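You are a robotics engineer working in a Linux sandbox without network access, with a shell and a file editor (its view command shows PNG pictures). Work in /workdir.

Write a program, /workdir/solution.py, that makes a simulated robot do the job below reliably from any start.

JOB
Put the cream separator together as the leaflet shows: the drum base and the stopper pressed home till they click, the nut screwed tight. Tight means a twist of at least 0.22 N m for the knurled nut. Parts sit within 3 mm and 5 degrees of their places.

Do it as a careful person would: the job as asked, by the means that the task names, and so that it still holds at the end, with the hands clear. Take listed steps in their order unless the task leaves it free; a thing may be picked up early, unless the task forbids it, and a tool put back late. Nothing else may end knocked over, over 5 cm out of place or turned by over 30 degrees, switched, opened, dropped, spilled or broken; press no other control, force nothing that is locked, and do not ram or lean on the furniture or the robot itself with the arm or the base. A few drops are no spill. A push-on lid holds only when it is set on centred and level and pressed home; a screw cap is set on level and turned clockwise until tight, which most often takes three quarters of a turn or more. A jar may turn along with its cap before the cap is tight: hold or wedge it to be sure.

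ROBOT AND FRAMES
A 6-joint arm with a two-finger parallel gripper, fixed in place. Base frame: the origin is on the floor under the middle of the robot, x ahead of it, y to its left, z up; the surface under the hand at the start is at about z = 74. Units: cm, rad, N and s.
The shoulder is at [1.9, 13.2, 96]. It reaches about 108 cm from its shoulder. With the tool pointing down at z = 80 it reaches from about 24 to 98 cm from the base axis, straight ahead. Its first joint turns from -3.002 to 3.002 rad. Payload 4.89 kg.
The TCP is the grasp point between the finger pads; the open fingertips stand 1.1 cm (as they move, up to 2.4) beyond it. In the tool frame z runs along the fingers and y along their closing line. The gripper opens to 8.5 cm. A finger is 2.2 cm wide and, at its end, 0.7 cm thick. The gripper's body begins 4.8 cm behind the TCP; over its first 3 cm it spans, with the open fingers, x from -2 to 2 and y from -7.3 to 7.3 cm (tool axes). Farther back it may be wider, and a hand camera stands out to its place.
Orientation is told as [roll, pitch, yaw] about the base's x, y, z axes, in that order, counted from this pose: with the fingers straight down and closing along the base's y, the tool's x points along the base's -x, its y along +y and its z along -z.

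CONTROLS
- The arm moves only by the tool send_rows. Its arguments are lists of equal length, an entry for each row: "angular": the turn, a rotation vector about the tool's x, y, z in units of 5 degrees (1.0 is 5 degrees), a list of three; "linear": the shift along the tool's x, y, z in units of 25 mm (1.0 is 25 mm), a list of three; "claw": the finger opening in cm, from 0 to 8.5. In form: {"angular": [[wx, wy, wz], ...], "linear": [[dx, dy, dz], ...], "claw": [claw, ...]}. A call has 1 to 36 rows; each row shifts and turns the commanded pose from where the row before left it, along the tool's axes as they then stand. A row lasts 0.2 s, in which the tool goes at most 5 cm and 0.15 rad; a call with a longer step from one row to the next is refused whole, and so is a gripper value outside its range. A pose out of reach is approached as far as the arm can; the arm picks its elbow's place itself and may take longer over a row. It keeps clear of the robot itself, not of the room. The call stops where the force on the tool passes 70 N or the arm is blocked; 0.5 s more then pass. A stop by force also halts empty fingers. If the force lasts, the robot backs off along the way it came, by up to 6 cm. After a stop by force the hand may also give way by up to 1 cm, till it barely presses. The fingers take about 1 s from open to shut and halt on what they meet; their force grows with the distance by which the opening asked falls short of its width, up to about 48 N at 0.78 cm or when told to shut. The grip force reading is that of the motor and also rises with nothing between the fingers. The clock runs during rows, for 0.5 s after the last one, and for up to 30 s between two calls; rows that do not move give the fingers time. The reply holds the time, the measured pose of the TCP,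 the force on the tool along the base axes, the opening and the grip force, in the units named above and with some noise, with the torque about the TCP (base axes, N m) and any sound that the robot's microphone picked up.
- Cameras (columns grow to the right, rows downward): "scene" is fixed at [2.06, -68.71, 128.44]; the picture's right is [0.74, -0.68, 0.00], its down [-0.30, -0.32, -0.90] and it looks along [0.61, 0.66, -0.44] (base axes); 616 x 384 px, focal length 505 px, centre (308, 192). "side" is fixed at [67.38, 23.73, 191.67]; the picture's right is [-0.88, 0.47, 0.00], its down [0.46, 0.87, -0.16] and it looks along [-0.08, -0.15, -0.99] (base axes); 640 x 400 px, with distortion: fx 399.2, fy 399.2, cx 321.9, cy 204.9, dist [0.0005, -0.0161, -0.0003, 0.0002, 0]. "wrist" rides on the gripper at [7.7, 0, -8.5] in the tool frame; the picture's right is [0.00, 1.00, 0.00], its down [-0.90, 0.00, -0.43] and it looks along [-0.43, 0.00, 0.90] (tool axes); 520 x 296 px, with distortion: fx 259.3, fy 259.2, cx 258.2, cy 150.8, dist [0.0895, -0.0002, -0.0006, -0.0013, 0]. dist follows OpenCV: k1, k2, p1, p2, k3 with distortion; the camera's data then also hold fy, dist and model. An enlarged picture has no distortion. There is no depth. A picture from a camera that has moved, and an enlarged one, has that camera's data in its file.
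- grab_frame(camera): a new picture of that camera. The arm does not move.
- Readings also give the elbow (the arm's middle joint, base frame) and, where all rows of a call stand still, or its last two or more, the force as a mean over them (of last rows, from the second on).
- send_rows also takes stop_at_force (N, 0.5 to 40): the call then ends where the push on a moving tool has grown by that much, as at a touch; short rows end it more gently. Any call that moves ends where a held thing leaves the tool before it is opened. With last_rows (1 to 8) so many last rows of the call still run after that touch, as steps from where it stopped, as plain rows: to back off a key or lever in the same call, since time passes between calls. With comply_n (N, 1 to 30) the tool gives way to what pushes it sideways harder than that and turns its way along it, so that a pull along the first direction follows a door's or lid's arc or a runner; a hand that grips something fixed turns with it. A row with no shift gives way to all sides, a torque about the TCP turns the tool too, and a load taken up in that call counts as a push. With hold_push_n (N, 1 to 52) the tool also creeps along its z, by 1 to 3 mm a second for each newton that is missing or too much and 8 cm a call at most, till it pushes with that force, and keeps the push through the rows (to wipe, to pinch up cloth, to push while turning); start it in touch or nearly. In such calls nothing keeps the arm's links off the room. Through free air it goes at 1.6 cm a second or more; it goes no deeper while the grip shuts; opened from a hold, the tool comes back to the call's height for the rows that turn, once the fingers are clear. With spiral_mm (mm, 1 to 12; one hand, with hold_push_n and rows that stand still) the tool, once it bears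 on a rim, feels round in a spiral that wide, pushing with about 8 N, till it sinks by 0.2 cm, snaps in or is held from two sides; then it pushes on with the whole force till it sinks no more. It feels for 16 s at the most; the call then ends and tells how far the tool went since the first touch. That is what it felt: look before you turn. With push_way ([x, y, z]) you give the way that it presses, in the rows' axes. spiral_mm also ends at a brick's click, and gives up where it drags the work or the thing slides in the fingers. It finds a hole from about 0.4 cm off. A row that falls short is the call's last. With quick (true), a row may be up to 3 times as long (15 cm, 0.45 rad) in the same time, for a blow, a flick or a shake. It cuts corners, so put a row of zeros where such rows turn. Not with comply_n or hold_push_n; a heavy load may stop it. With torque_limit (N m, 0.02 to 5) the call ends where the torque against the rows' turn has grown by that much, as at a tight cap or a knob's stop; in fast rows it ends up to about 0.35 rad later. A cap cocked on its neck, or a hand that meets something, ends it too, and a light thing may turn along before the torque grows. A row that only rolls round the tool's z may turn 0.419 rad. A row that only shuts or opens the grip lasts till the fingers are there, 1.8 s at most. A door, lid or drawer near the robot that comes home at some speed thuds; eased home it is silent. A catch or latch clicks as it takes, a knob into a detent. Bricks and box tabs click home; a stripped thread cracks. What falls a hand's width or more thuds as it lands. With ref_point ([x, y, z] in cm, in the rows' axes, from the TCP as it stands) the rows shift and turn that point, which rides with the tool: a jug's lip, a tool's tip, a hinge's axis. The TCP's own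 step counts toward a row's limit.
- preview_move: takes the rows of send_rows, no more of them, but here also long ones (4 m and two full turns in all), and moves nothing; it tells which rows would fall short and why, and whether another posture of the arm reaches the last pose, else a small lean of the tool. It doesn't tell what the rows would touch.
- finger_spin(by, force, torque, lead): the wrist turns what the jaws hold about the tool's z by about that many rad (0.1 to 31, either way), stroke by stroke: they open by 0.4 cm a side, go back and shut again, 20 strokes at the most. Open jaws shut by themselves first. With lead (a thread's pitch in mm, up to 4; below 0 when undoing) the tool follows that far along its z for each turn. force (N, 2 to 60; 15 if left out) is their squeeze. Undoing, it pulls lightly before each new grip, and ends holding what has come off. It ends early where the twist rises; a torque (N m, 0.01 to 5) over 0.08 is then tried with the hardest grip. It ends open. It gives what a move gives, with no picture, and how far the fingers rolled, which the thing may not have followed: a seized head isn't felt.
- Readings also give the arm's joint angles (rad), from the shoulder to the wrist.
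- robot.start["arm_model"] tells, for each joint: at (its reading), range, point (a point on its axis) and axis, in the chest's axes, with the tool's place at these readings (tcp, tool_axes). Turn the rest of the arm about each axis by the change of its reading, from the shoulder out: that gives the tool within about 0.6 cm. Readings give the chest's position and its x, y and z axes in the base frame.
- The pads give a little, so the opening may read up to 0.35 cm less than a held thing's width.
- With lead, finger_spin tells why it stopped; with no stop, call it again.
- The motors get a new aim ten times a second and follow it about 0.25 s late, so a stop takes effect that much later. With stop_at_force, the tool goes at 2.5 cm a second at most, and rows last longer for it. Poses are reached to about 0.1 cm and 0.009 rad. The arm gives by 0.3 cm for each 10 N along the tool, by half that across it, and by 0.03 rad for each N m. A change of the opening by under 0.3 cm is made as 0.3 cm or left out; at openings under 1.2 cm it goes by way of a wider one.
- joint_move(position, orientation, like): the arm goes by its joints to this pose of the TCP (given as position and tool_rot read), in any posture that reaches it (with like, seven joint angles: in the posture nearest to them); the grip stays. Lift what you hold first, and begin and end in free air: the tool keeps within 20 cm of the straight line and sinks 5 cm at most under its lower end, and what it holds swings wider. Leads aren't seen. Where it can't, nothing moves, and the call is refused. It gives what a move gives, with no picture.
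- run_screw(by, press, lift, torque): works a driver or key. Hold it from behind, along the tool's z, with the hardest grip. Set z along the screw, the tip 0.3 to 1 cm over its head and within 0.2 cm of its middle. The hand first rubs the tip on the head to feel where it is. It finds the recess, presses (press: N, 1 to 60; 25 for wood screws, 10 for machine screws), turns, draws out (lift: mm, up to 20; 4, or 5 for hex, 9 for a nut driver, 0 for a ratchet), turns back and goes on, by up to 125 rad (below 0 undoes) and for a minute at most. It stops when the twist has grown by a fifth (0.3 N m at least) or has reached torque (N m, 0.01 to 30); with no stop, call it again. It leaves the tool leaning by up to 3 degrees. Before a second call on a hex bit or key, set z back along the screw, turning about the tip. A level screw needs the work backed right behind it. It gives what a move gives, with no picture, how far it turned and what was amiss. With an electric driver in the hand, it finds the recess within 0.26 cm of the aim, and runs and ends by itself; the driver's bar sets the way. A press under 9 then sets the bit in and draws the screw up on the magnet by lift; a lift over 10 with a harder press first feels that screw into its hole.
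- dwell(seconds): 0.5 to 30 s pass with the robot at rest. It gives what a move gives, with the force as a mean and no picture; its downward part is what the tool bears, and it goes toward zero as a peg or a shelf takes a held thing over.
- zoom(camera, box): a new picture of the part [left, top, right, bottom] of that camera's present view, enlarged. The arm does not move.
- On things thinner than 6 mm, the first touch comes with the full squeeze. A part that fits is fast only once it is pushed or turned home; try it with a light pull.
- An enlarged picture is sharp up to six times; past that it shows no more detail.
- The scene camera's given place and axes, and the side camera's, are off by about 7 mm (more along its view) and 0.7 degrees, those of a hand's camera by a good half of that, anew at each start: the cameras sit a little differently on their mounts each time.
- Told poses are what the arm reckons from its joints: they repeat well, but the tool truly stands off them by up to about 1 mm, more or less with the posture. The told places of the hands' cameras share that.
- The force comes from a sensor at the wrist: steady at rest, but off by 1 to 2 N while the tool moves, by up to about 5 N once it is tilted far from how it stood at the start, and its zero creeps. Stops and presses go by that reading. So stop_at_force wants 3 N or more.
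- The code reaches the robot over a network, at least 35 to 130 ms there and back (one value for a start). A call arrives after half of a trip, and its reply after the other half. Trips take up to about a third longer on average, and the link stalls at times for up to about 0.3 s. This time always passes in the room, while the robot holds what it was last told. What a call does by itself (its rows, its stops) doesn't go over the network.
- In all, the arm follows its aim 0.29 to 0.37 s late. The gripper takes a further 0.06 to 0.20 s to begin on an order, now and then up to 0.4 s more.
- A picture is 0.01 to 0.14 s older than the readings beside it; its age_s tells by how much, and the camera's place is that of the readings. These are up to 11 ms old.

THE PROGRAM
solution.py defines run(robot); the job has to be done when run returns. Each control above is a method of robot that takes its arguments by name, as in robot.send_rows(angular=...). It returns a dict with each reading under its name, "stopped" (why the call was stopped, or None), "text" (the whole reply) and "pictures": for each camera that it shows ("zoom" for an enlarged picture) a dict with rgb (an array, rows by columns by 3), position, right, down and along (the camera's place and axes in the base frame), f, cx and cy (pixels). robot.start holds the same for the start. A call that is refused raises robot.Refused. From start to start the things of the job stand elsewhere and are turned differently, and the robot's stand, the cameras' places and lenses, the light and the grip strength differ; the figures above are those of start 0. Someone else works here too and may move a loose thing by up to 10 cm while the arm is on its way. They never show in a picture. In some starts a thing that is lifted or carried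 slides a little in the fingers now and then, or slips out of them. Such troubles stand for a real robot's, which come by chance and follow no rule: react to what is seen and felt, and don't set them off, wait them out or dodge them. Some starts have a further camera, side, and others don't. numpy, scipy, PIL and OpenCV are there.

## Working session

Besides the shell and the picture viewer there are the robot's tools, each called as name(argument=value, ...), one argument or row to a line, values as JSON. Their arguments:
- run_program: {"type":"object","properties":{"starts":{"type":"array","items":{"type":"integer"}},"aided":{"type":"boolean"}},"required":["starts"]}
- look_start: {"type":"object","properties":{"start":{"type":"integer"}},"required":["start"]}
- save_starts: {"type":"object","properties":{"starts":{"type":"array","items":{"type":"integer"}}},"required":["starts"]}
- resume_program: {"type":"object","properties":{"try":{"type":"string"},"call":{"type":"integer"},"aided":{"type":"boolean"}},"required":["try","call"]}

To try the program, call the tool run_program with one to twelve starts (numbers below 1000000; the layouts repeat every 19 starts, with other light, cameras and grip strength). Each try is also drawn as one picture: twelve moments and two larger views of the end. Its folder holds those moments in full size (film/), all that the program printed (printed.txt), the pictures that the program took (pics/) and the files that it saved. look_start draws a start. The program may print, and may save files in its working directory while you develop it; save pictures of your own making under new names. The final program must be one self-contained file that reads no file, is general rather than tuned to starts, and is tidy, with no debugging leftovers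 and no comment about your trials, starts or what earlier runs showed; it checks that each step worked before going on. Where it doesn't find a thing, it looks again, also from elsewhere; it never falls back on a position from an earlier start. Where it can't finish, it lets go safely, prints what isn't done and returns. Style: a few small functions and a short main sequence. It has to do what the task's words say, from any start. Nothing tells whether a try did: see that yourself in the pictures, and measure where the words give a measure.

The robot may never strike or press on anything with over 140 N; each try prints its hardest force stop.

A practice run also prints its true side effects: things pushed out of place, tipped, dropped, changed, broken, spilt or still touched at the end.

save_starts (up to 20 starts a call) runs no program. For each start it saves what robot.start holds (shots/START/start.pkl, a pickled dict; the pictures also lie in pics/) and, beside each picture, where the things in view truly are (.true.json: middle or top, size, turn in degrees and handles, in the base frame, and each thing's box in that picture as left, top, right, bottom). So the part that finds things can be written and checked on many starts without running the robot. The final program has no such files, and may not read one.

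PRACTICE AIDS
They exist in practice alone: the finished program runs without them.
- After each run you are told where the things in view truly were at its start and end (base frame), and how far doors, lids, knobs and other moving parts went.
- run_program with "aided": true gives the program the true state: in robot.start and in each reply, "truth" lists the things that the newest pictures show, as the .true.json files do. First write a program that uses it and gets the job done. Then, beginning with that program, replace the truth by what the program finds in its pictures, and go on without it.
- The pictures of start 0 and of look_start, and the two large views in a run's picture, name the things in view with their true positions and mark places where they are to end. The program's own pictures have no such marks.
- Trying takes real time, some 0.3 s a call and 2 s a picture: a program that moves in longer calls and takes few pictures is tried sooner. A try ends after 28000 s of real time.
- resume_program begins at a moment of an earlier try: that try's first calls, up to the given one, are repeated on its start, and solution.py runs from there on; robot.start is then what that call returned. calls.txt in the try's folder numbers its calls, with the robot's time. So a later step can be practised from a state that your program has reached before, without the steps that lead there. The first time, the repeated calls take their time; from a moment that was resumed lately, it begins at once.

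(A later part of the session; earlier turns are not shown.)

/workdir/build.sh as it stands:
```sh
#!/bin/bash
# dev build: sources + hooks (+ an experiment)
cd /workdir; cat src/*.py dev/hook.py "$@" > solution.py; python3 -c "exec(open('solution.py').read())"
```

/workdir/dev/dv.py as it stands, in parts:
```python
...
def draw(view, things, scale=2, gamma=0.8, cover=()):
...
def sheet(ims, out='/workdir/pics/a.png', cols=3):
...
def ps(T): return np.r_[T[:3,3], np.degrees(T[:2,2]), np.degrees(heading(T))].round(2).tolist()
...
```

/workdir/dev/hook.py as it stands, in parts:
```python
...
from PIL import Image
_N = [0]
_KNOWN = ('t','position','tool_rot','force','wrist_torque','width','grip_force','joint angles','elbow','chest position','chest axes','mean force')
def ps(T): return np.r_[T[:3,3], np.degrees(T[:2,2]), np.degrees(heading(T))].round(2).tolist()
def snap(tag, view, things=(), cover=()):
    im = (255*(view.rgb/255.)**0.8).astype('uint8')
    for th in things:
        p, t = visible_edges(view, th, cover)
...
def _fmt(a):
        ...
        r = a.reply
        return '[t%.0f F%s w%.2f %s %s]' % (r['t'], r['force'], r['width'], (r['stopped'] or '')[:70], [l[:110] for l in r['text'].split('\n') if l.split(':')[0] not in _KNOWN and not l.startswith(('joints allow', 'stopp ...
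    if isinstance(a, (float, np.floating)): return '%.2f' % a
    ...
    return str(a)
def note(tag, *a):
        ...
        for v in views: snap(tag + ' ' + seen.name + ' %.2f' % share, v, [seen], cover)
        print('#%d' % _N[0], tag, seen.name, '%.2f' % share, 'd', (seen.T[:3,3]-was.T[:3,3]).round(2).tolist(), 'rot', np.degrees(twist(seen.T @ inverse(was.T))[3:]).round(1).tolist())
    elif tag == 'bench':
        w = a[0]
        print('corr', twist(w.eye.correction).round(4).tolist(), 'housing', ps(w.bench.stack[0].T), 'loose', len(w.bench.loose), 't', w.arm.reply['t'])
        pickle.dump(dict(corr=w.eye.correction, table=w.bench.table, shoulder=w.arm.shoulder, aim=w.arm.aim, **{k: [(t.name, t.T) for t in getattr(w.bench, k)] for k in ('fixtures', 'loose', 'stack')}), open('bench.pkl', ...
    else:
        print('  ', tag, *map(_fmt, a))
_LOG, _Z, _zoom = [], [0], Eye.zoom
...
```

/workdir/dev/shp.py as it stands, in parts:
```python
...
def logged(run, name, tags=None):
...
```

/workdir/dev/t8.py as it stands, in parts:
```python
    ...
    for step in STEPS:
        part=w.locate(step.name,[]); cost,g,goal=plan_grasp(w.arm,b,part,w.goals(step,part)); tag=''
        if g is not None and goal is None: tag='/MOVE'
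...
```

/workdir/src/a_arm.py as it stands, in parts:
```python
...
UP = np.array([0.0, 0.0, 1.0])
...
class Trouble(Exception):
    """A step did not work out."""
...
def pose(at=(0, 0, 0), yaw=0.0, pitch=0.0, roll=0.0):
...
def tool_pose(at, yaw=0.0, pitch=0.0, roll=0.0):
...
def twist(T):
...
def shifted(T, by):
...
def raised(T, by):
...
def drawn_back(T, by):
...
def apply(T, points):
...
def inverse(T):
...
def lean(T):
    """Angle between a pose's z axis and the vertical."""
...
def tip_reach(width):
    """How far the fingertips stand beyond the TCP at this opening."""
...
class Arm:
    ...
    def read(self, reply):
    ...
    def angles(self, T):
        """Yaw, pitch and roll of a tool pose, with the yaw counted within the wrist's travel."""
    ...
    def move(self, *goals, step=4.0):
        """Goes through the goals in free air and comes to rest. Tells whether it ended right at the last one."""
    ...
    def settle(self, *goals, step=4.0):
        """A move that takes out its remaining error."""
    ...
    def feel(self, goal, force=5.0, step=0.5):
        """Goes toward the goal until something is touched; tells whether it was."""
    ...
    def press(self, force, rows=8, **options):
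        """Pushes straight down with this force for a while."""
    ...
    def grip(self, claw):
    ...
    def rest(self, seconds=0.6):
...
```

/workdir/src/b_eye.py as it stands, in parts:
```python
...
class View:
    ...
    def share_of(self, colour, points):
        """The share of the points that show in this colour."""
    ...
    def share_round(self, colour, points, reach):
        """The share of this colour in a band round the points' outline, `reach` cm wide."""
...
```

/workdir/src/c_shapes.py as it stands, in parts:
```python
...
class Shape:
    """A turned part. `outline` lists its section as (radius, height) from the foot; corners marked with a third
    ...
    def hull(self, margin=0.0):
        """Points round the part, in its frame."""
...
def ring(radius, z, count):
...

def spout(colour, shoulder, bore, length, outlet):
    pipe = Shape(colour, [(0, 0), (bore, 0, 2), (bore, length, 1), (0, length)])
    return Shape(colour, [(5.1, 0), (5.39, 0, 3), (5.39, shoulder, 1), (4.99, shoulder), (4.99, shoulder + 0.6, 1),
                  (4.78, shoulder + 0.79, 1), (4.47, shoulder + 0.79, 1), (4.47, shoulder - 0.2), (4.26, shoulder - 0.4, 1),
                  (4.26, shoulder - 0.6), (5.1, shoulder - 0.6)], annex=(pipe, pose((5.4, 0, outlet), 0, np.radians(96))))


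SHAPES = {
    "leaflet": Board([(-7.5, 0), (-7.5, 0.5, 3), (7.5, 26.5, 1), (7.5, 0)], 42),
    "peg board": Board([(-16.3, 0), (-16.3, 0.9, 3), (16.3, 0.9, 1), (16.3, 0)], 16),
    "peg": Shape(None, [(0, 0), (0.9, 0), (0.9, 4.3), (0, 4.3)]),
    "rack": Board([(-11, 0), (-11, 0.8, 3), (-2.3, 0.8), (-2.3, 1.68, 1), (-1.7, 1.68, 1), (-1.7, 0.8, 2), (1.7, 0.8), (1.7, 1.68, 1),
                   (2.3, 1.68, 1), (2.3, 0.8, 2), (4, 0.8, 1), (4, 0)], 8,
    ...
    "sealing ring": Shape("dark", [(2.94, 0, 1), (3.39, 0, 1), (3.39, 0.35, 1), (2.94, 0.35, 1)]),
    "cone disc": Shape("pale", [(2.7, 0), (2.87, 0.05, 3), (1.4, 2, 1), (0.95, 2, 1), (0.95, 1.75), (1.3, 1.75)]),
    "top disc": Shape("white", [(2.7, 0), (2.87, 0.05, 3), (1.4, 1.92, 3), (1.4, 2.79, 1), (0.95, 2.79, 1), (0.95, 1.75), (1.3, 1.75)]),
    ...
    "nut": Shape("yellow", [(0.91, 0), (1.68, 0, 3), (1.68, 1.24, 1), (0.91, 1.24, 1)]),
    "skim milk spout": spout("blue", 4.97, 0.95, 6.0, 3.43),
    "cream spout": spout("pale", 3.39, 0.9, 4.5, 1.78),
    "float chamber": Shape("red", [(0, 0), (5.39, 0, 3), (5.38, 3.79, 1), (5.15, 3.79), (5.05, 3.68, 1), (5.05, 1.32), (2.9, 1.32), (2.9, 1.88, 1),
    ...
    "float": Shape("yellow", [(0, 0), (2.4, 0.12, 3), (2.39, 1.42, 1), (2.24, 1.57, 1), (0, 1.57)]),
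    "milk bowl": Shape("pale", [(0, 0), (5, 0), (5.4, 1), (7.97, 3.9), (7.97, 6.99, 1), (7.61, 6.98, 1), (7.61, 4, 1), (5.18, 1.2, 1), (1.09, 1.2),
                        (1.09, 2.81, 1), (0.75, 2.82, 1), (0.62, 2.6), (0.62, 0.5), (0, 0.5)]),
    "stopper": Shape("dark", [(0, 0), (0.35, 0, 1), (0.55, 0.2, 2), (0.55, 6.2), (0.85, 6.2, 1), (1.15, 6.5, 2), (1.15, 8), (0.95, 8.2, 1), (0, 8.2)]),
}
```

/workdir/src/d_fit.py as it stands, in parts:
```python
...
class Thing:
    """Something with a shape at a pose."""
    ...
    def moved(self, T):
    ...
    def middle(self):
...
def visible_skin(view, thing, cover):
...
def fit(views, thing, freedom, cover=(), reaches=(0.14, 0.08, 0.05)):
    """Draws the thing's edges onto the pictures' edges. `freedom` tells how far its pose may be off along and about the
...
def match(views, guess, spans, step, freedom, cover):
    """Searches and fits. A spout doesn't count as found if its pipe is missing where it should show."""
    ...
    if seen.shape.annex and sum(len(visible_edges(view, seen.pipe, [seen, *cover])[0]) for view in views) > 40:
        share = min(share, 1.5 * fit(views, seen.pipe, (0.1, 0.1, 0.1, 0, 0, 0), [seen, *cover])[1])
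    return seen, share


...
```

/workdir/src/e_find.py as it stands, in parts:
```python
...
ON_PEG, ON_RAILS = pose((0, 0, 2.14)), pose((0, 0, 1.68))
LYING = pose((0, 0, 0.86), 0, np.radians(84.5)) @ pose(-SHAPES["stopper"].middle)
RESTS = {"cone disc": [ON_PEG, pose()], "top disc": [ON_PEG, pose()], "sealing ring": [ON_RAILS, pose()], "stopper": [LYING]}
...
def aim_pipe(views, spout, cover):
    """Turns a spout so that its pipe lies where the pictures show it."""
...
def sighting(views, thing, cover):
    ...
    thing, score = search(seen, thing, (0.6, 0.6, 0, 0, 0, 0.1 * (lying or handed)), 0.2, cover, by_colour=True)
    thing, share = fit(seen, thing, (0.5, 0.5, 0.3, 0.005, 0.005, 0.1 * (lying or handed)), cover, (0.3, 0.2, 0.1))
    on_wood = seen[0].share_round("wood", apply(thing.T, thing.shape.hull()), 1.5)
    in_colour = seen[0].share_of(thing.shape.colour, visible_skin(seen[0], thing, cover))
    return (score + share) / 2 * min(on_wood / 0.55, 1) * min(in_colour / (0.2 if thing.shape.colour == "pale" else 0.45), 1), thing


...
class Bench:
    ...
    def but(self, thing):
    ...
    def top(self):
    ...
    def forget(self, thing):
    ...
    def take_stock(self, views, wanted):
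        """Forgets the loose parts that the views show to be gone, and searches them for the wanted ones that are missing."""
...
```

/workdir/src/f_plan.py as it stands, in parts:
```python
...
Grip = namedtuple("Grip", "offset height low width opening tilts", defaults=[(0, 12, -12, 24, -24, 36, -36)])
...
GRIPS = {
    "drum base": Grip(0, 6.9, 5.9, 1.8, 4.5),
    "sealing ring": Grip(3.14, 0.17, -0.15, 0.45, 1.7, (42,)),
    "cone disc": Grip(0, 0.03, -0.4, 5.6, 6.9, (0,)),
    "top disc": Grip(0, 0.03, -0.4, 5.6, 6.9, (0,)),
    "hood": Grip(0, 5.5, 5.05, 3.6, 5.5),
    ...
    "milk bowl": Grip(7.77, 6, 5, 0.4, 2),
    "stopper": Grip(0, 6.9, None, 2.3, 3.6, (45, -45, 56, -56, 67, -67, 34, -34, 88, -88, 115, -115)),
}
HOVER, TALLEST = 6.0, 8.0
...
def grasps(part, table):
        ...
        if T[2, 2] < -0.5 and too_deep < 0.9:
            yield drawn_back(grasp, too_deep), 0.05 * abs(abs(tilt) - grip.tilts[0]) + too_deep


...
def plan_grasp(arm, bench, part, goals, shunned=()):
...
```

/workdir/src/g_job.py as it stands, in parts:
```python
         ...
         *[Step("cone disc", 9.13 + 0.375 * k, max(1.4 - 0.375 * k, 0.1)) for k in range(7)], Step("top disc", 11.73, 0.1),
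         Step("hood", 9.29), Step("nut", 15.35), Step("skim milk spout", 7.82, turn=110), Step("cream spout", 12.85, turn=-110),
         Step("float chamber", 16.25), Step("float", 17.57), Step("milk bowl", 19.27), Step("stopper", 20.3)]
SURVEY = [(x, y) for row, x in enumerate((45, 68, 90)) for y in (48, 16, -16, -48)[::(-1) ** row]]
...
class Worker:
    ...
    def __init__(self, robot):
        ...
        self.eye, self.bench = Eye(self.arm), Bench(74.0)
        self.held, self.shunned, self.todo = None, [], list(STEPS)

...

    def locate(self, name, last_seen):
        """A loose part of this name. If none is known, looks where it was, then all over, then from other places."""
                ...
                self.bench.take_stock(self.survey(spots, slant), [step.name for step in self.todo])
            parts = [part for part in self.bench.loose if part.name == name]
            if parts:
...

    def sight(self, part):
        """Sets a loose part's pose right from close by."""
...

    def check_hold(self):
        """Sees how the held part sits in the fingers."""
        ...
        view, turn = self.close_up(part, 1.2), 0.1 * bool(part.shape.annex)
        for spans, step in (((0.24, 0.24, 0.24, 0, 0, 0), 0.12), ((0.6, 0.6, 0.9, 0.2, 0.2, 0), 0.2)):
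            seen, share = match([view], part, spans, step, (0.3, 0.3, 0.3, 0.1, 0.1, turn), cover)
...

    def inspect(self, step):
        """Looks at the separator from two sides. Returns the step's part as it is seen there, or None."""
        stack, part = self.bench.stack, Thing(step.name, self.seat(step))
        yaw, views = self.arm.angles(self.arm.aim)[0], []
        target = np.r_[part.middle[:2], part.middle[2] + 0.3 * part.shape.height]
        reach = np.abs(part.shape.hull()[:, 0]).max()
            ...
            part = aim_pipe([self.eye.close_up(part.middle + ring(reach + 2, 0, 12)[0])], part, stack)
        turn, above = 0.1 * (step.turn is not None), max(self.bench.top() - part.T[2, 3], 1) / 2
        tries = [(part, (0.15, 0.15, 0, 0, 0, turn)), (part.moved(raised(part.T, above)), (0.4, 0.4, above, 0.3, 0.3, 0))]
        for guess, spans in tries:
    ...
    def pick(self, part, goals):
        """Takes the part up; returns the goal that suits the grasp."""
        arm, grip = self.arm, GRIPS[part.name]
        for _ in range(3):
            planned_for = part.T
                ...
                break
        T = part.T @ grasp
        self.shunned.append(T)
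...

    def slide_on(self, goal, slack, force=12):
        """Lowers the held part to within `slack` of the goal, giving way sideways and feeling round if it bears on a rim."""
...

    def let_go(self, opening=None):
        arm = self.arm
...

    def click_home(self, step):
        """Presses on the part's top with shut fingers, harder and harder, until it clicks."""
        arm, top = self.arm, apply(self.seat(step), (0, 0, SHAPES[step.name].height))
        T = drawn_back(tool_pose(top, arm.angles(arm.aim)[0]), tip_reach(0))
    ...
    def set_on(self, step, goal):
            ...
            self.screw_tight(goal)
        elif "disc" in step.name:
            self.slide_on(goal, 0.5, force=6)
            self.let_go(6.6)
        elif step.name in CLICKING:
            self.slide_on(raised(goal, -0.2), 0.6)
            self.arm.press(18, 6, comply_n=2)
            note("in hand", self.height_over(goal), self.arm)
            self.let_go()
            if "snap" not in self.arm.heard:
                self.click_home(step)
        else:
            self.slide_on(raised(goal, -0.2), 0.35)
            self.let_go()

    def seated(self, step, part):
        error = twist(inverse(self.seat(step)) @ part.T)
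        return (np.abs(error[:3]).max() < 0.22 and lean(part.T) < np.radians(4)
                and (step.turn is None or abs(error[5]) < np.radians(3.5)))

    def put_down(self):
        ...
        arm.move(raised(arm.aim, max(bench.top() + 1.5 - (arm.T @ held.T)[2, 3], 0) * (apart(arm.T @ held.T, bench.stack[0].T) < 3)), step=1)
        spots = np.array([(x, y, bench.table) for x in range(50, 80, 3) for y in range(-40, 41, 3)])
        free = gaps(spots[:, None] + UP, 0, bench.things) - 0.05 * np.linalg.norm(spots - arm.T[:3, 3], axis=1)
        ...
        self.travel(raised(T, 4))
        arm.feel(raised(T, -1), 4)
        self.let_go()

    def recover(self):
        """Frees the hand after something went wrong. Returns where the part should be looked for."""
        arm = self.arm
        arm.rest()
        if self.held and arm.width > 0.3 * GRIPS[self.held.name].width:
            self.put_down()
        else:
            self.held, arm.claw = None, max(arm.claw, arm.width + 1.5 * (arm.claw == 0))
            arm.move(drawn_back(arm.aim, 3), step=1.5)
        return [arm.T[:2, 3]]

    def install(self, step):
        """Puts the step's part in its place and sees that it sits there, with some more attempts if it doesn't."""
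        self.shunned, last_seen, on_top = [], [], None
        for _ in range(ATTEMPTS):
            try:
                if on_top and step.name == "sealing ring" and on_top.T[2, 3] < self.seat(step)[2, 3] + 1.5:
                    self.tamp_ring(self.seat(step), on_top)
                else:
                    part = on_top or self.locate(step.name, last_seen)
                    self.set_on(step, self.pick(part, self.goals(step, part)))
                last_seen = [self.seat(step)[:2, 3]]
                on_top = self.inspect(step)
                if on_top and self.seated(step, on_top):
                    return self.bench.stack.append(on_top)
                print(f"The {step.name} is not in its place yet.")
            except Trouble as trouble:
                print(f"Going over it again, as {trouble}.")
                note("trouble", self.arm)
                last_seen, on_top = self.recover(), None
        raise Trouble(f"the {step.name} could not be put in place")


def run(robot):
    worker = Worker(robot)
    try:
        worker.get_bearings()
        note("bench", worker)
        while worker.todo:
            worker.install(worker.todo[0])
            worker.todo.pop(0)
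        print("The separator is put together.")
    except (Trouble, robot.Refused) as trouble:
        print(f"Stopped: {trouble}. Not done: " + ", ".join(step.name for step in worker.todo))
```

```bash
cd /workdir && cat > dev/ed.py <<'E'
def sub(f,a,b,n=1):
    f={'a':'src/a_arm.py','b':'src/b_eye.py','c':'src/c_shapes.py','d':'src/d_fit.py','e':'src/e_find.py','f':'src/f_plan.py','g':'src/g_job.py'}.get(f,f)
    s=open(f).read(); assert s.count(a)>=1,(f,a); open(f,'w').write(s.replace(a,b) if n==0 else s.replace(a,b,n))
def between(f,a,b,new):
    f={'a':'src/a_arm.py','b':'src/b_eye.py','c':'src/c_shapes.py','d':'src/d_fit.py','e':'src/e_find.py','f':'src/f_plan.py','g':'src/g_job.py'}.get(f,f)
    s=open(f).read(); i=s.index(a); j=s.index(b,i) if b else len(s); open(f,'w').write(s[:i]+new+s[j:])
E
python3 - <<'E'
exec(open('dev/ed.py').read())
sub('c','def spout(colour, shoulder, bore, length, outlet):\n    pipe = Shape(colour, [(0, 0), (bore, 0, 2), (bore, length, 1), (0, length)])','def spout(colour, shoulder, length):\n    pipe = Shape(colour, [(0, 0), (0.9, 0, 2), (0.9, length, 1), (0, length)])')
sub('c','pose((5.4, 0, outlet), 0','pose((5.4, 0, shoulder - 1.6), 0')
sub('c','spout("blue", 4.97, 0.95, 6.0, 3.43)','spout("blue", 4.97, 5.9)')
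sub('c','spout("pale", 3.39, 0.9, 4.5, 1.78)','spout("pale", 3.39, 4.42)')
between('c','    "stopper": Shape(','}\n','''    "stopper": Shape("dark", [(0, 0), (0.36, 0, 1), (0.57, 0.2, 3), (0.57, 6.3), (0.94, 6.3, 1), (1.19, 6.55, 3), (1.19, 8.06, 1),
                              (0.99, 8.26, 1), (0, 8.26)]),
''')
sub('c','(7.97, 3.9), (7.97, 6.99, 1), (7.61, 6.98, 1), (7.61, 4, 1)','(7.99, 3.9), (7.99, 6.99, 1), (7.62, 6.98, 1), (7.62, 4.02, 1)')
sub('c','(2.87, 0.05, 3), (1.4, 2, 1)','(2.87, 0.08, 3), (1.4, 2, 1)')
sub('e','LYING = pose((0, 0, 0.86)','LYING = pose((0, 0, 0.95)')
sub('e','''    thing, share = fit(seen, thing, (0.5, 0.5, 0.3, 0.005, 0.005, 0.1 * (lying or handed)), cover, (0.3, 0.2, 0.1))
    on_wood = seen[0].share_round("wood", apply(thing.T, thing.shape.hull()), 1.5)
    in_colour = seen[0].share_of(thing.shape.colour, visible_skin(seen[0], thing, cover))
    return (score + share) / 2 * min(on_wood / 0.55, 1) * min(in_colour / (0.2 if thing.shape.colour == "pale" else 0.45), 1), thing
''','''    fitted, share = fit(seen, thing, (0.5, 0.5, 0.3, 0, 0, 0.1 * (lying or handed)), cover, (0.3, 0.2, 0.1))
    on_wood = seen[0].share_round("wood", apply(fitted.T, thing.shape.hull()), 1.5)
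    in_colour = seen[0].share_of(thing.shape.colour, visible_skin(seen[0], fitted, cover))
    ray = fitted.middle - seen[0].T[:3, 3]
    return ((score + share) / 2 * min(on_wood / 0.55, 1) * min(in_colour / (0.2 if thing.shape.colour == "pale" else 0.45), 1),
            thing.moved(shifted(fitted.T, ray * (thing.middle - fitted.middle)[2] / ray[2])))
''')
sub('d','''        share = min(share, 1.5 * fit(views, seen.pipe, (0.1, 0.1, 0.1, 0, 0, 0), [seen, *cover])[1])
''','''        share = min(share, 2 * fit(views, seen.pipe, (0.1, 0.1, 0.1, 0, 0, 0), [seen, *cover], (0.15,))[1])
''')
sub('f','yield drawn_back(grasp, too_deep), 0.05 * abs(abs(tilt) - grip.tilts[0]) + too_deep','yield drawn_back(grasp, too_deep), 0.05 * abs(abs(tilt) - grip.tilts[0]) + 2 * (tilt * grip.tilts[0] < 0) + too_deep')
sub('f','"stopper": Grip(0, 6.9, None, 2.3, 3.6,','"stopper": Grip(0, 7, None, 2.38, 3.7,')
sub('g','Step("stopper", 20.3)','Step("stopper", 20.47)')
sub('g','Step("skim milk spout", 7.82, turn=110), Step("cream spout", 12.85, turn=-110),\n         Step("float chamber", 16.25), Step("float", 17.57)','Step("skim milk spout", 7.87, turn=110), Step("cream spout", 12.88, turn=-110),\n         Step("float chamber", 16.27), Step("float", 17.6)')
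sub('g','((0.24, 0.24, 0.24, 0, 0, 0), 0.12), ((0.6, 0.6, 0.9, 0.2, 0.2, 0), 0.2)','((0.24, 0.24, 0.36, 0, 0, turn), 0.12), ((0.6, 0.6, 0.9, 0.2, 0.2, 0), 0.2)')
sub('g','''        stack, part = self.bench.stack, Thing(step.name, self.seat(step))
''','''        stack, part = [thing for thing in self.bench.stack if thing.name != step.name], Thing(step.name, self.seat(step))
''')
sub('g','(part, (0.15, 0.15, 0, 0, 0, turn))','(part, (0.45, 0.45, 0.15, 0, 0, turn))')
between('g','    def slide_on(','    def let_go(','''    def slide_on(self, goal, slack, force=12, spirals=(3, 3, 4)):
        """Lowers the held part to within `slack` of the goal, giving way sideways and feeling round if it bears on a rim.
        Returns by how much it falls short."""
        arm = self.arm
        self.lower(goal)
        note("lowered", self.height_over(goal), arm)
        for options in [{"comply_n": 2}] + [{"spiral_mm": size} for size in spirals]:
            if self.height_over(goal) > slack:
                arm.press(force, 6, **options)
                note("pressed", self.height_over(goal), arm)
            if self.height_over(goal) > slack:
                arm.move(raised(arm.aim, 0.5))
                self.lower(pose(np.r_[(arm.T @ self.held.T)[:2, 3] - goal[:2, 3], 0] / 2) @ goal)
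                note("on", self.height_over(goal), arm)
        return self.height_over(goal) - slack

    def push_in(self, step, goal):
        """Puts a part that clicks onto its socket, trying round about without dragging the socket along, and presses it home."""
        arm = self.arm
        for aside in [np.zeros(3), *ring(0.5, 0, 6)[0]]:
            spot = shifted(goal, aside - 0.2 * UP)
            arm.move(raised(spot, self.height_over(spot) + 0.4) @ inverse(self.held.T))
            if self.slide_on(spot, 0.9, spirals=()) < 0:
                break
            arm.move(raised(arm.aim, 0.4))
        else:
            raise Trouble(f"the {step.name} doesn't go into its socket")
        arm.press(20, 6, comply_n=2)
        note("in hand", self.height_over(goal), self.arm)
        self.let_go()
        if "snap" not in arm.heard:
            self.click_home(step, goal)

''')
sub('g','''    def click_home(self, step):''','''    def click_home(self, step, goal):''')
sub('g','apply(self.seat(step), (0, 0, SHAPES[step.name].height))','apply(goal, (0, 0, SHAPES[step.name].height))')
between('g','        elif "disc" in step.name:','    def seated(','''        elif step.name in CLICKING:
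            self.push_in(step, goal)
        else:
            disc = "disc" in step.name
            if (self.slide_on(goal, 0.5, 6, (3,)) if disc else self.slide_on(raised(goal, -0.2), 0.35)) > 0.4:
                raise Trouble(f"the {step.name} doesn't go onto its seat")
            self.let_go()

''')
sub('g','np.radians(3.5)','np.radians(2.5)')
between('g','    def recover(','def run(','''    def recover(self):
        """Frees the hand after something went wrong, and notes where the part was last."""
        arm = self.arm
        arm.rest()
        if self.held and arm.width > 0.3 * GRIPS[self.held.name].width:
            self.put_down()
        else:
            if self.held:
                self.last_seen = (arm.T @ self.held.T)[:2, 3]
            self.held, arm.claw = None, max(arm.claw, arm.width + 1.5 * (arm.claw == 0))
            arm.move(drawn_back(arm.aim, 3), step=1.5)

    def install(self, step):
        """Puts the step's part in its place and sees that it sits there, with some more attempts if it doesn't."""
        self.shunned, self.last_seen, on_top, seat = [], None, None, self.seat(step)
        for _ in range(ATTEMPTS):
            try:
                if on_top and step.name == "sealing ring" and on_top.T[2, 3] < seat[2, 3] + 1.5:
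                    self.tamp_ring(seat, on_top)
                else:
                    part = on_top or self.locate(step.name)
                    self.set_on(step, self.pick(part, self.goals(step, part)))
                on_top, self.last_seen = self.inspect(step), seat[:2, 3]
                if step.name in CLICKING or on_top and self.seated(step, on_top):
                    return self.bench.stack.append(on_top or Thing(step.name, seat))
                print(f"The {step.name} is not in its place yet.")
            except Trouble as trouble:
                print(f"Going over it again, as {trouble}.")
                note("trouble", self.arm)
                self.recover()
                on_top = self.last_seen is not None and np.linalg.norm(self.last_seen - seat[:2, 3]) < 7 and self.inspect(step)
        raise Trouble(f"the {step.name} could not be put in place")

    def square_up(self):
        """Sees that the bowl still stands centred, and takes it back by the stopper if it doesn't."""
        arm, (step, last) = self.arm, STEPS[-2:]
        for _ in range(3):
            bowl = self.inspect(step)
            if bowl is None:
                break
            if self.seated(step, bowl):
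                return
            off = (self.seat(step) - bowl.T)[:3, 3] * [1, 1, 0]
            T = drawn_back(tool_pose(apply(self.seat(last), (0, 0, 6.5)) - off, arm.angles(arm.aim)[0]), tip_reach(2.4))
            arm.claw = 4.0
            self.travel(raised(T, HOVER))
            arm.settle(T, step=1)
            arm.grip(0)
            arm.move(shifted(arm.aim, off + 0.1 * UP))
            arm.move(raised(arm.aim, -0.1))
            self.let_go()
        raise Trouble("the bowl doesn't sit centred")

    def stand_clear(self):
        """Sets down what the hand holds and takes it up and away."""
        if self.held:
            self.recover()
        self.arm.move(raised(self.arm.aim, np.clip(self.bench.table + 42 - self.arm.aim[2, 3], 0, 25)))


''')
between('g','def run(',None,'''def run(robot):
    worker = Worker(robot)
    try:
        worker.get_bearings()
        note("bench", worker)
        while worker.todo:
            worker.install(worker.todo[0])
            worker.todo.pop(0)
        worker.square_up()
        print("The separator is put together.")
    except (Trouble, robot.Refused) as trouble:
        print(f"Stopped, as {trouble}. Not put on: {', '.join(step.name for step in worker.todo) or 'nothing'}.")
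    try:
        worker.stand_clear()
    except (Trouble, robot.Refused) as trouble:
        print(f"The hand is not clear, as {trouble}.")
''')
between('g','    def locate(','            parts = [part','''    def locate(self, name):
        """A loose part of this name. Looks where a part went missing and, if none is known, all over and from other places."""
        for spots, slant in (([self.last_seen] * (self.last_seen is not None), 0), (SURVEY, 0), (SECOND_SURVEY, 15)):
            if spots:
                self.bench.take_stock(self.survey(spots, slant), [step.name for step in self.todo])
''')
sub('g','''        arm, grip = self.arm, GRIPS[part.name]
        for _ in range(3):''','''        arm, grip, self.last_seen = self.arm, GRIPS[part.name], part.middle[:2]
        for _ in range(3):''')
sub('g','''        arm.feel(raised(T, -1), 4)
        self.let_go()''','''        arm.feel(raised(T, -1), 4)
        self.last_seen = (T @ held.T)[:2, 3]
        self.let_go()''')
sub('g','self.held, self.shunned, self.todo = None, [], list(STEPS)','self.held, self.last_seen, self.shunned, self.todo = None, None, [], list(STEPS)')
sub('g','range(50, 80, 3) for y in range(-40, 41, 3)','range(44, 75, 3) for y in range(-39, 40, 3)')
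# notes go to a file
s=open('dev/hook.py').read()
s=s.replace("_N = [0]\n","""_N = [0]
import builtins
def _out(*a):
    with open('notes.txt','a') as f: builtins.print(*a, file=f)
def print(*a): _out(*a); builtins.print(*[str(x)[:110] for x in a])
""").replace("        print('#%d'","        _out('#%d'").replace("        print('corr'","        _out('corr'").replace("        print('  ', tag","        _out('  ', tag").replace("(r['stopped'] or '')[:70]","(r['stopped'] or '').replace('the force on the tool changed by as much as was asked','touch').replace('stopped in row ','')[:50]")
open('dev/hook.py','w').write(s)
sub('dev/t8.py',"w.locate(step.name,[])","w.locate(step.name)")
E
./build.sh && python3 dev/t8.py 0 1 17 && cat > dev/x6.py <<'E'
exec(open('dev/shp.py').read())
RUNS=('024_start0','025_start1','025_start2','025_start3')
for name in ('stopper','skim milk spout','cream spout'):
  for r in RUNS:
    out=[]
    for e in logged(r,name):
        turn=.1*bool(e.thing.shape.annex); th=e.thing
        if e.tag=='sight':
            turn=.1; th=th.moved(raised(th.T,74.02+(.95 if name=='stopper' else th.shape.height/2)-th.middle[2]))
        sp={'sight':((1.2,1.2,0,0,0,turn),.15,(.3,.3,.05,0,0,turn)),'hold':((.24,.24,.36,0,0,turn),.12,(.3,.3,.3,.1,.1,turn)),'inspect':((.45,.45,.15,0,0,turn),.15,(.3,.3,.3,.1,.1,turn))}[e.tag]
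        th,s=match(e.views,th,*sp,e.cover); out.append('%s %.2f>%.2f'%(e.tag[0],e.share,s))
    print(name[:5],r[-1],' '.join(out))
E
python3 dev/x6.py
```

```text
0 6s seali 5.2/41 | cone  1.4 | cone  1.3 | cone  1.3 | cone  1.3 | skim  2.8/12 | float 1.2/11 | stopp 1.9/17
1 6s seali 5.2/41 | cone  1.4 | cone  1.3 | cone  1.3 | cone  1.3 | skim  3.0/11 | stopp 4.9/22
17 7s seali 5.3/42 | cone  1.3 | cone  1.3 | cone  1.3 | cone  1.3 | skim  3.2/11 | milk  1.8/36 | stopp 0.7/39
stopp 0 s 0.71>0.50 h 0.76>0.68 h 0.75>0.75 s 0.19>0.18
stopp 1 s 0.48>0.32 s 0.40>0.38 s 0.46>0.46 s 0.70>0.49 h 0.69>0.63 h 0.76>0.74 i 0.25>0.58 i 0.40>0.57
stopp 2 s 0.48>0.83 h 0.98>0.81 h 1.00>0.95 s 0.45>0.78 s 0.46>0.86 h 0.94>0.91 h 1.00>0.96 i 0.37>0.57 i 0.54>0.73 s 0.15>0.12
stopp 3 s 0.39>0.89 s 0.48>0.84 s 0.42>0.78 s 0.37>0.85 s 0.28>0.84 s 0.45>0.84 s 0.49>0.84 s 0.33>0.83
skim  0 s 0.72>0.23 h 0.78>0.80 s 0.76>0.28 h 0.80>0.82 h 0.79>0.77 i 0.48>0.12 i 0.77>0.06
skim  1 s 0.73>0.78 h 0.76>0.82 h 0.78>0.78 i 0.58>0.62
skim  2 s 0.80>0.88 h 0.81>0.88 h 0.81>0.86 i 0.64>0.79
skim  3 s 0.49>0.83 h 0.23>0.32 h 0.25>0.29 s 0.75>0.85 h 0.32>0.76 h 0.39>0.76 s 0.47>0.84 h 0.15>0.74 h 0.35>0.74 s 0.50>0.85 h 0.62>0.74 h 0.70>0.78 i 0.64>0.79
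cream 0 s 0.84>0.85 h 0.85>0.85 h 0.89>0.89 i 0.83>0.86
cream 1 s 0.70>0.71 h 0.68>0.69 h 0.73>0.73 i 0.63>0.65
cream 2 s 0.85>0.85 h 0.83>0.85 h 0.89>0.87 i 0.80>0.82
cream 3 s 0.80>0.82 h 0.82>0.83 h 0.80>0.83 i 0.82>0.85
```

```bash
cd /workdir && cat > dev/x7.py <<'E'
exec(open('dev/shp.py').read())
ims=[]
for r in ('024_start0','025_start1'):
    for e in logged(r,'stopper',['sight'])[:4 if '25' in r else 1]:
        th=e.thing.moved(raised(e.thing.T,74.02+.95-e.thing.middle[2]))
        th,s=match(e.views,th,(1.2,1.2,0,0,0,.1),.15,(.3,.3,.05,0,0,.1),e.cover); 
        t2,s2=match(e.views,th,(.5,.5,.5,.1,.1,.1),.1,(.3,.3,.3,.1,.1,.1),e.cover); print(r,'%.2f %.2f'%(s,s2),ps(th.T),th.middle.round(2),ps(t2.T),t2.middle.round(2),np.degrees(lean(t2.T)).round(1))
        ims.append(draw(e.views[0],[th],2,cover=e.cover)[:,330:730])
sheet(ims,cols=5)
E
python3 dev/x7.py
```

```text
024_start0 0.50 0.52 [67.33, 43.37, 74.56, 19.35, 53.65, 70.16] [68.73 47.24 74.96] [67.4, 43.34, 74.58, 18.73, 54.08, 4.08] [68.75 47.24 74.77] 87.2
025_start1 0.32 0.62 [60.63, 53.11, 74.57, -52.74, -21.71, -157.63] [56.83 51.54 74.97] [60.05, 52.84, 74.61, -52.54, -20.53, -157.77] [56.26 51.36 75.34] 79.9
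025_start1 0.38 0.62 [60.55, 53.07, 74.57, -52.74, -21.71, -157.63] [56.75 51.5  74.97] [60.1, 52.85, 74.57, -52.49, -20.68, -179.84] [56.31 51.36 75.3 ] 79.9
025_start1 0.46 0.60 [60.25, 53.01, 74.57, -52.42, -22.46, -156.81] [56.47 51.39 74.97] [60.08, 52.92, 74.5, -52.28, -21.24, -144.36] [56.31 51.39 75.22] 80.0
025_start1 0.49 0.55 [60.64, 53.3, 74.58, -54.18, -17.8, -161.81] [56.73 52.01 74.98] [60.58, 53.28, 74.62, -54.19, -17.75, 168.87] [56.67 52.   75.02] 84.4
```

View /workdir/pics/a.png

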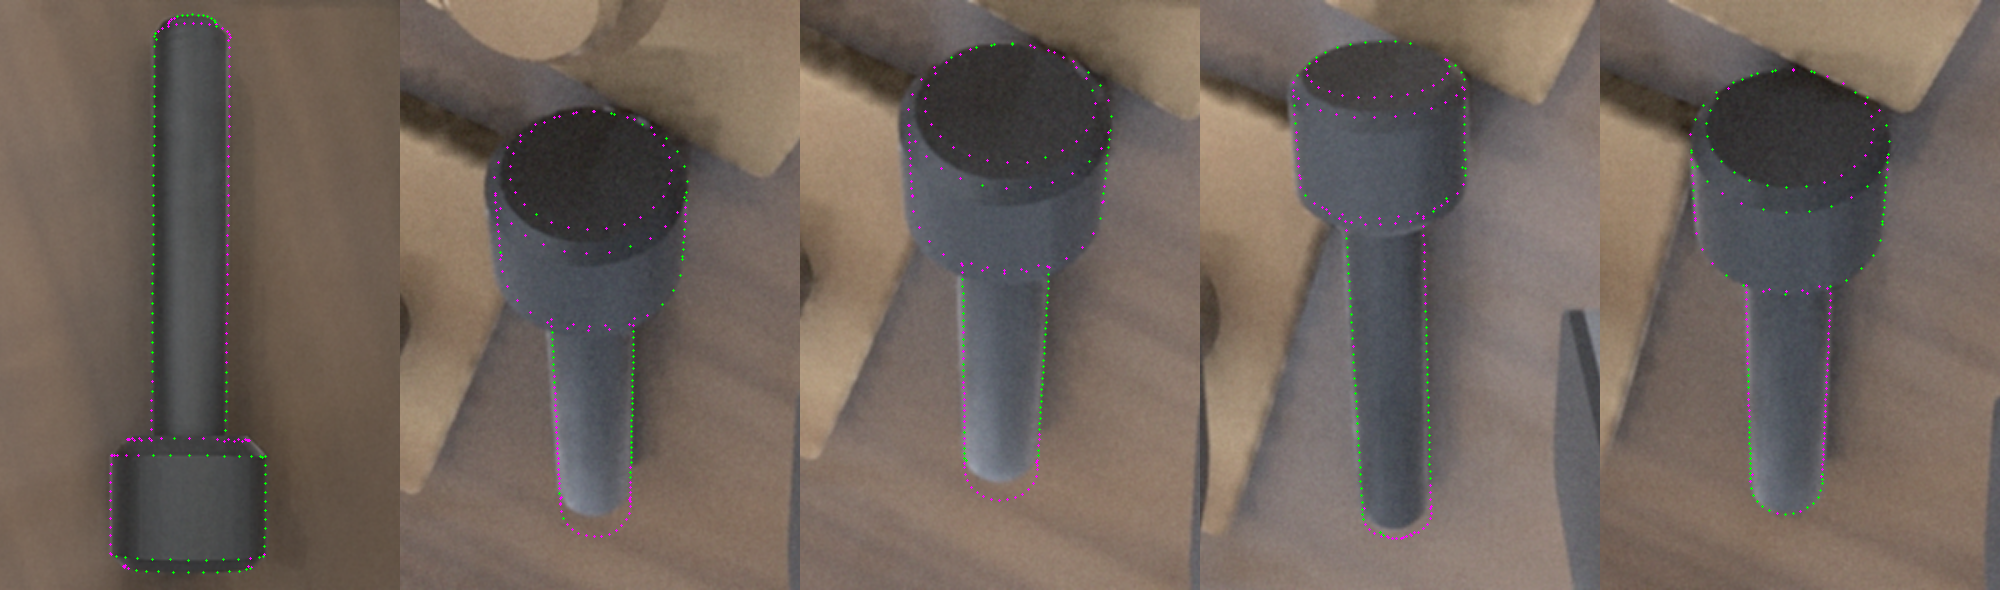

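```bash
cd /workdir && python3 - <<'E'
exec(open('dev/ed.py').read())
between('g','    def sight(','    def check_hold(','''    def look_round(self, thing, slants, extra=0.0):
        """Close-ups of a thing from the side and from above."""
        yaw, distance = self.arm.angles(self.arm.aim)[0], 10 + 2.4 * np.abs(thing.shape.hull()[:, 0]).max() + extra
        return [self.close_up(thing, 1.5) for slant in slants if self.go_to_see(thing.middle, distance, yaw, (slant, 12))]

    def sight(self, part):
        """Sets a loose part's pose right from close by, and from more sides if it doesn't seem to lie flat."""
        views, cover = [self.close_up(part, 1.5)], self.bench.but(part)
        turn = 0.1 * (lean(part.T) > 1 or bool(part.shape.annex))
        seen, share = match(views, part, (1.2, 1.2, 0, 0, 0, turn), 0.15, (0.3, 0.3, 0.05, 0, 0, turn), cover)
        note("sight", views, seen, share, cover, part)
        if 0.25 < share < 0.6:
            views += self.look_round(seen, (30, -20), 6)
            seen, share = match(views, seen, (0.6, 0.6, 0.6, 0.15, 0.15, turn), 0.15, (0.3, 0.3, 0.3, 0.1, 0.1, turn), cover)
            note("study", views, seen, share, cover, part)
        if share < 0.42:
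            self.bench.forget(part)
            raise Trouble(f"the {part.name} is not where it was")
        part.T = seen.T

''')
between('g','        yaw, views = self.arm.angles(self.arm.aim)[0], []\n        target = np.r_','        turn, above =','''        views = self.look_round(part, (28, -5), max(self.bench.top() - part.middle[2], 0.3 * part.shape.height))
        if step.turn is not None:
            part = aim_pipe([self.eye.close_up(part.middle + ring(13, 0, 12)[0])], part, stack)
''')
between('g','        for _ in range(3):\n            planned_for','        T = part.T @ grasp','''        planned_for = None
        for looks_left in (2, 1, 0):
            if planned_for is None or np.abs(twist(inverse(planned_for) @ part.T) / np.repeat((0.6, 0.06), 3)).max() > 1:
                planned_for, (_, grasp, goal) = part.T, plan_grasp(arm, self.bench, part, goals, self.shunned)
            if grasp is None:
                raise Trouble(f"there is no room to take the {part.name}")
            arm.claw, hover = grip.opening, drawn_back(part.T @ grasp, HOVER)
            if looks_left == 2 or np.abs(twist(inverse(arm.aim) @ hover) / np.repeat((1, 0.15), 3)).max() > 1:
                self.travel(hover)
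            if looks_left == 2:
                self.sight(part)
''')
s=open('src/g_job.py').read()
a=s.index("        planned_for = None\n"); b=s.index("        T = part.T @ grasp")
s=s[:a]+'''        for seen in (False, True):
            _, grasp, goal = plan_grasp(arm, self.bench, part, goals, self.shunned)
            if grasp is None:
                raise Trouble(f"there is no room to take the {part.name}")
            arm.claw, hover = grip.opening, drawn_back(part.T @ grasp, HOVER)
            if np.linalg.norm(twist(inverse(arm.aim) @ hover) * np.repeat((1, 6), 3)) > 1.5:
                self.travel(hover)
            if not seen:
                self.sight(part)
'''+s[b:]
open('src/g_job.py','w').write(s)
E
sed -n '/def pick/,/def carry_over/p' src/g_job.py; ./build.sh
```

```text
    def pick(self, part, goals):
        """Takes the part up; returns the goal that suits the grasp."""
        arm, grip, self.last_seen = self.arm, GRIPS[part.name], part.middle[:2]
        for seen in (False, True):
            _, grasp, goal = plan_grasp(arm, self.bench, part, goals, self.shunned)
            if grasp is None:
                raise Trouble(f"there is no room to take the {part.name}")
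            arm.claw, hover = grip.opening, drawn_back(part.T @ grasp, HOVER)
            if np.linalg.norm(twist(inverse(arm.aim) @ hover) * np.repeat((1, 6), 3)) > 1.5:
                self.travel(hover)
            if not seen:
                self.sight(part)
        T = part.T @ grasp
        self.shunned.append(T)
        self.bench.forget(part)
        arm.settle(drawn_back(T, 3.5))
        if arm.feel(T, 6):
            if np.linalg.norm(arm.T[:3, 3] - T[:3, 3]) > 0.3:
                raise Trouble(f"something is in the way at the {part.name}")
            arm.move(raised(arm.aim, 0.08))
        if not 0.3 * grip.width < arm.grip(0) < grip.width + 0.5:
            raise Trouble(f"the fingers missed the {part.name}")
        self.held = part.moved(inverse(arm.T) @ part.T)
        arm.move(raised(arm.aim, 4), step=1)
        self.check_hold()
        return goal

    def carry_over(self, goal):
```

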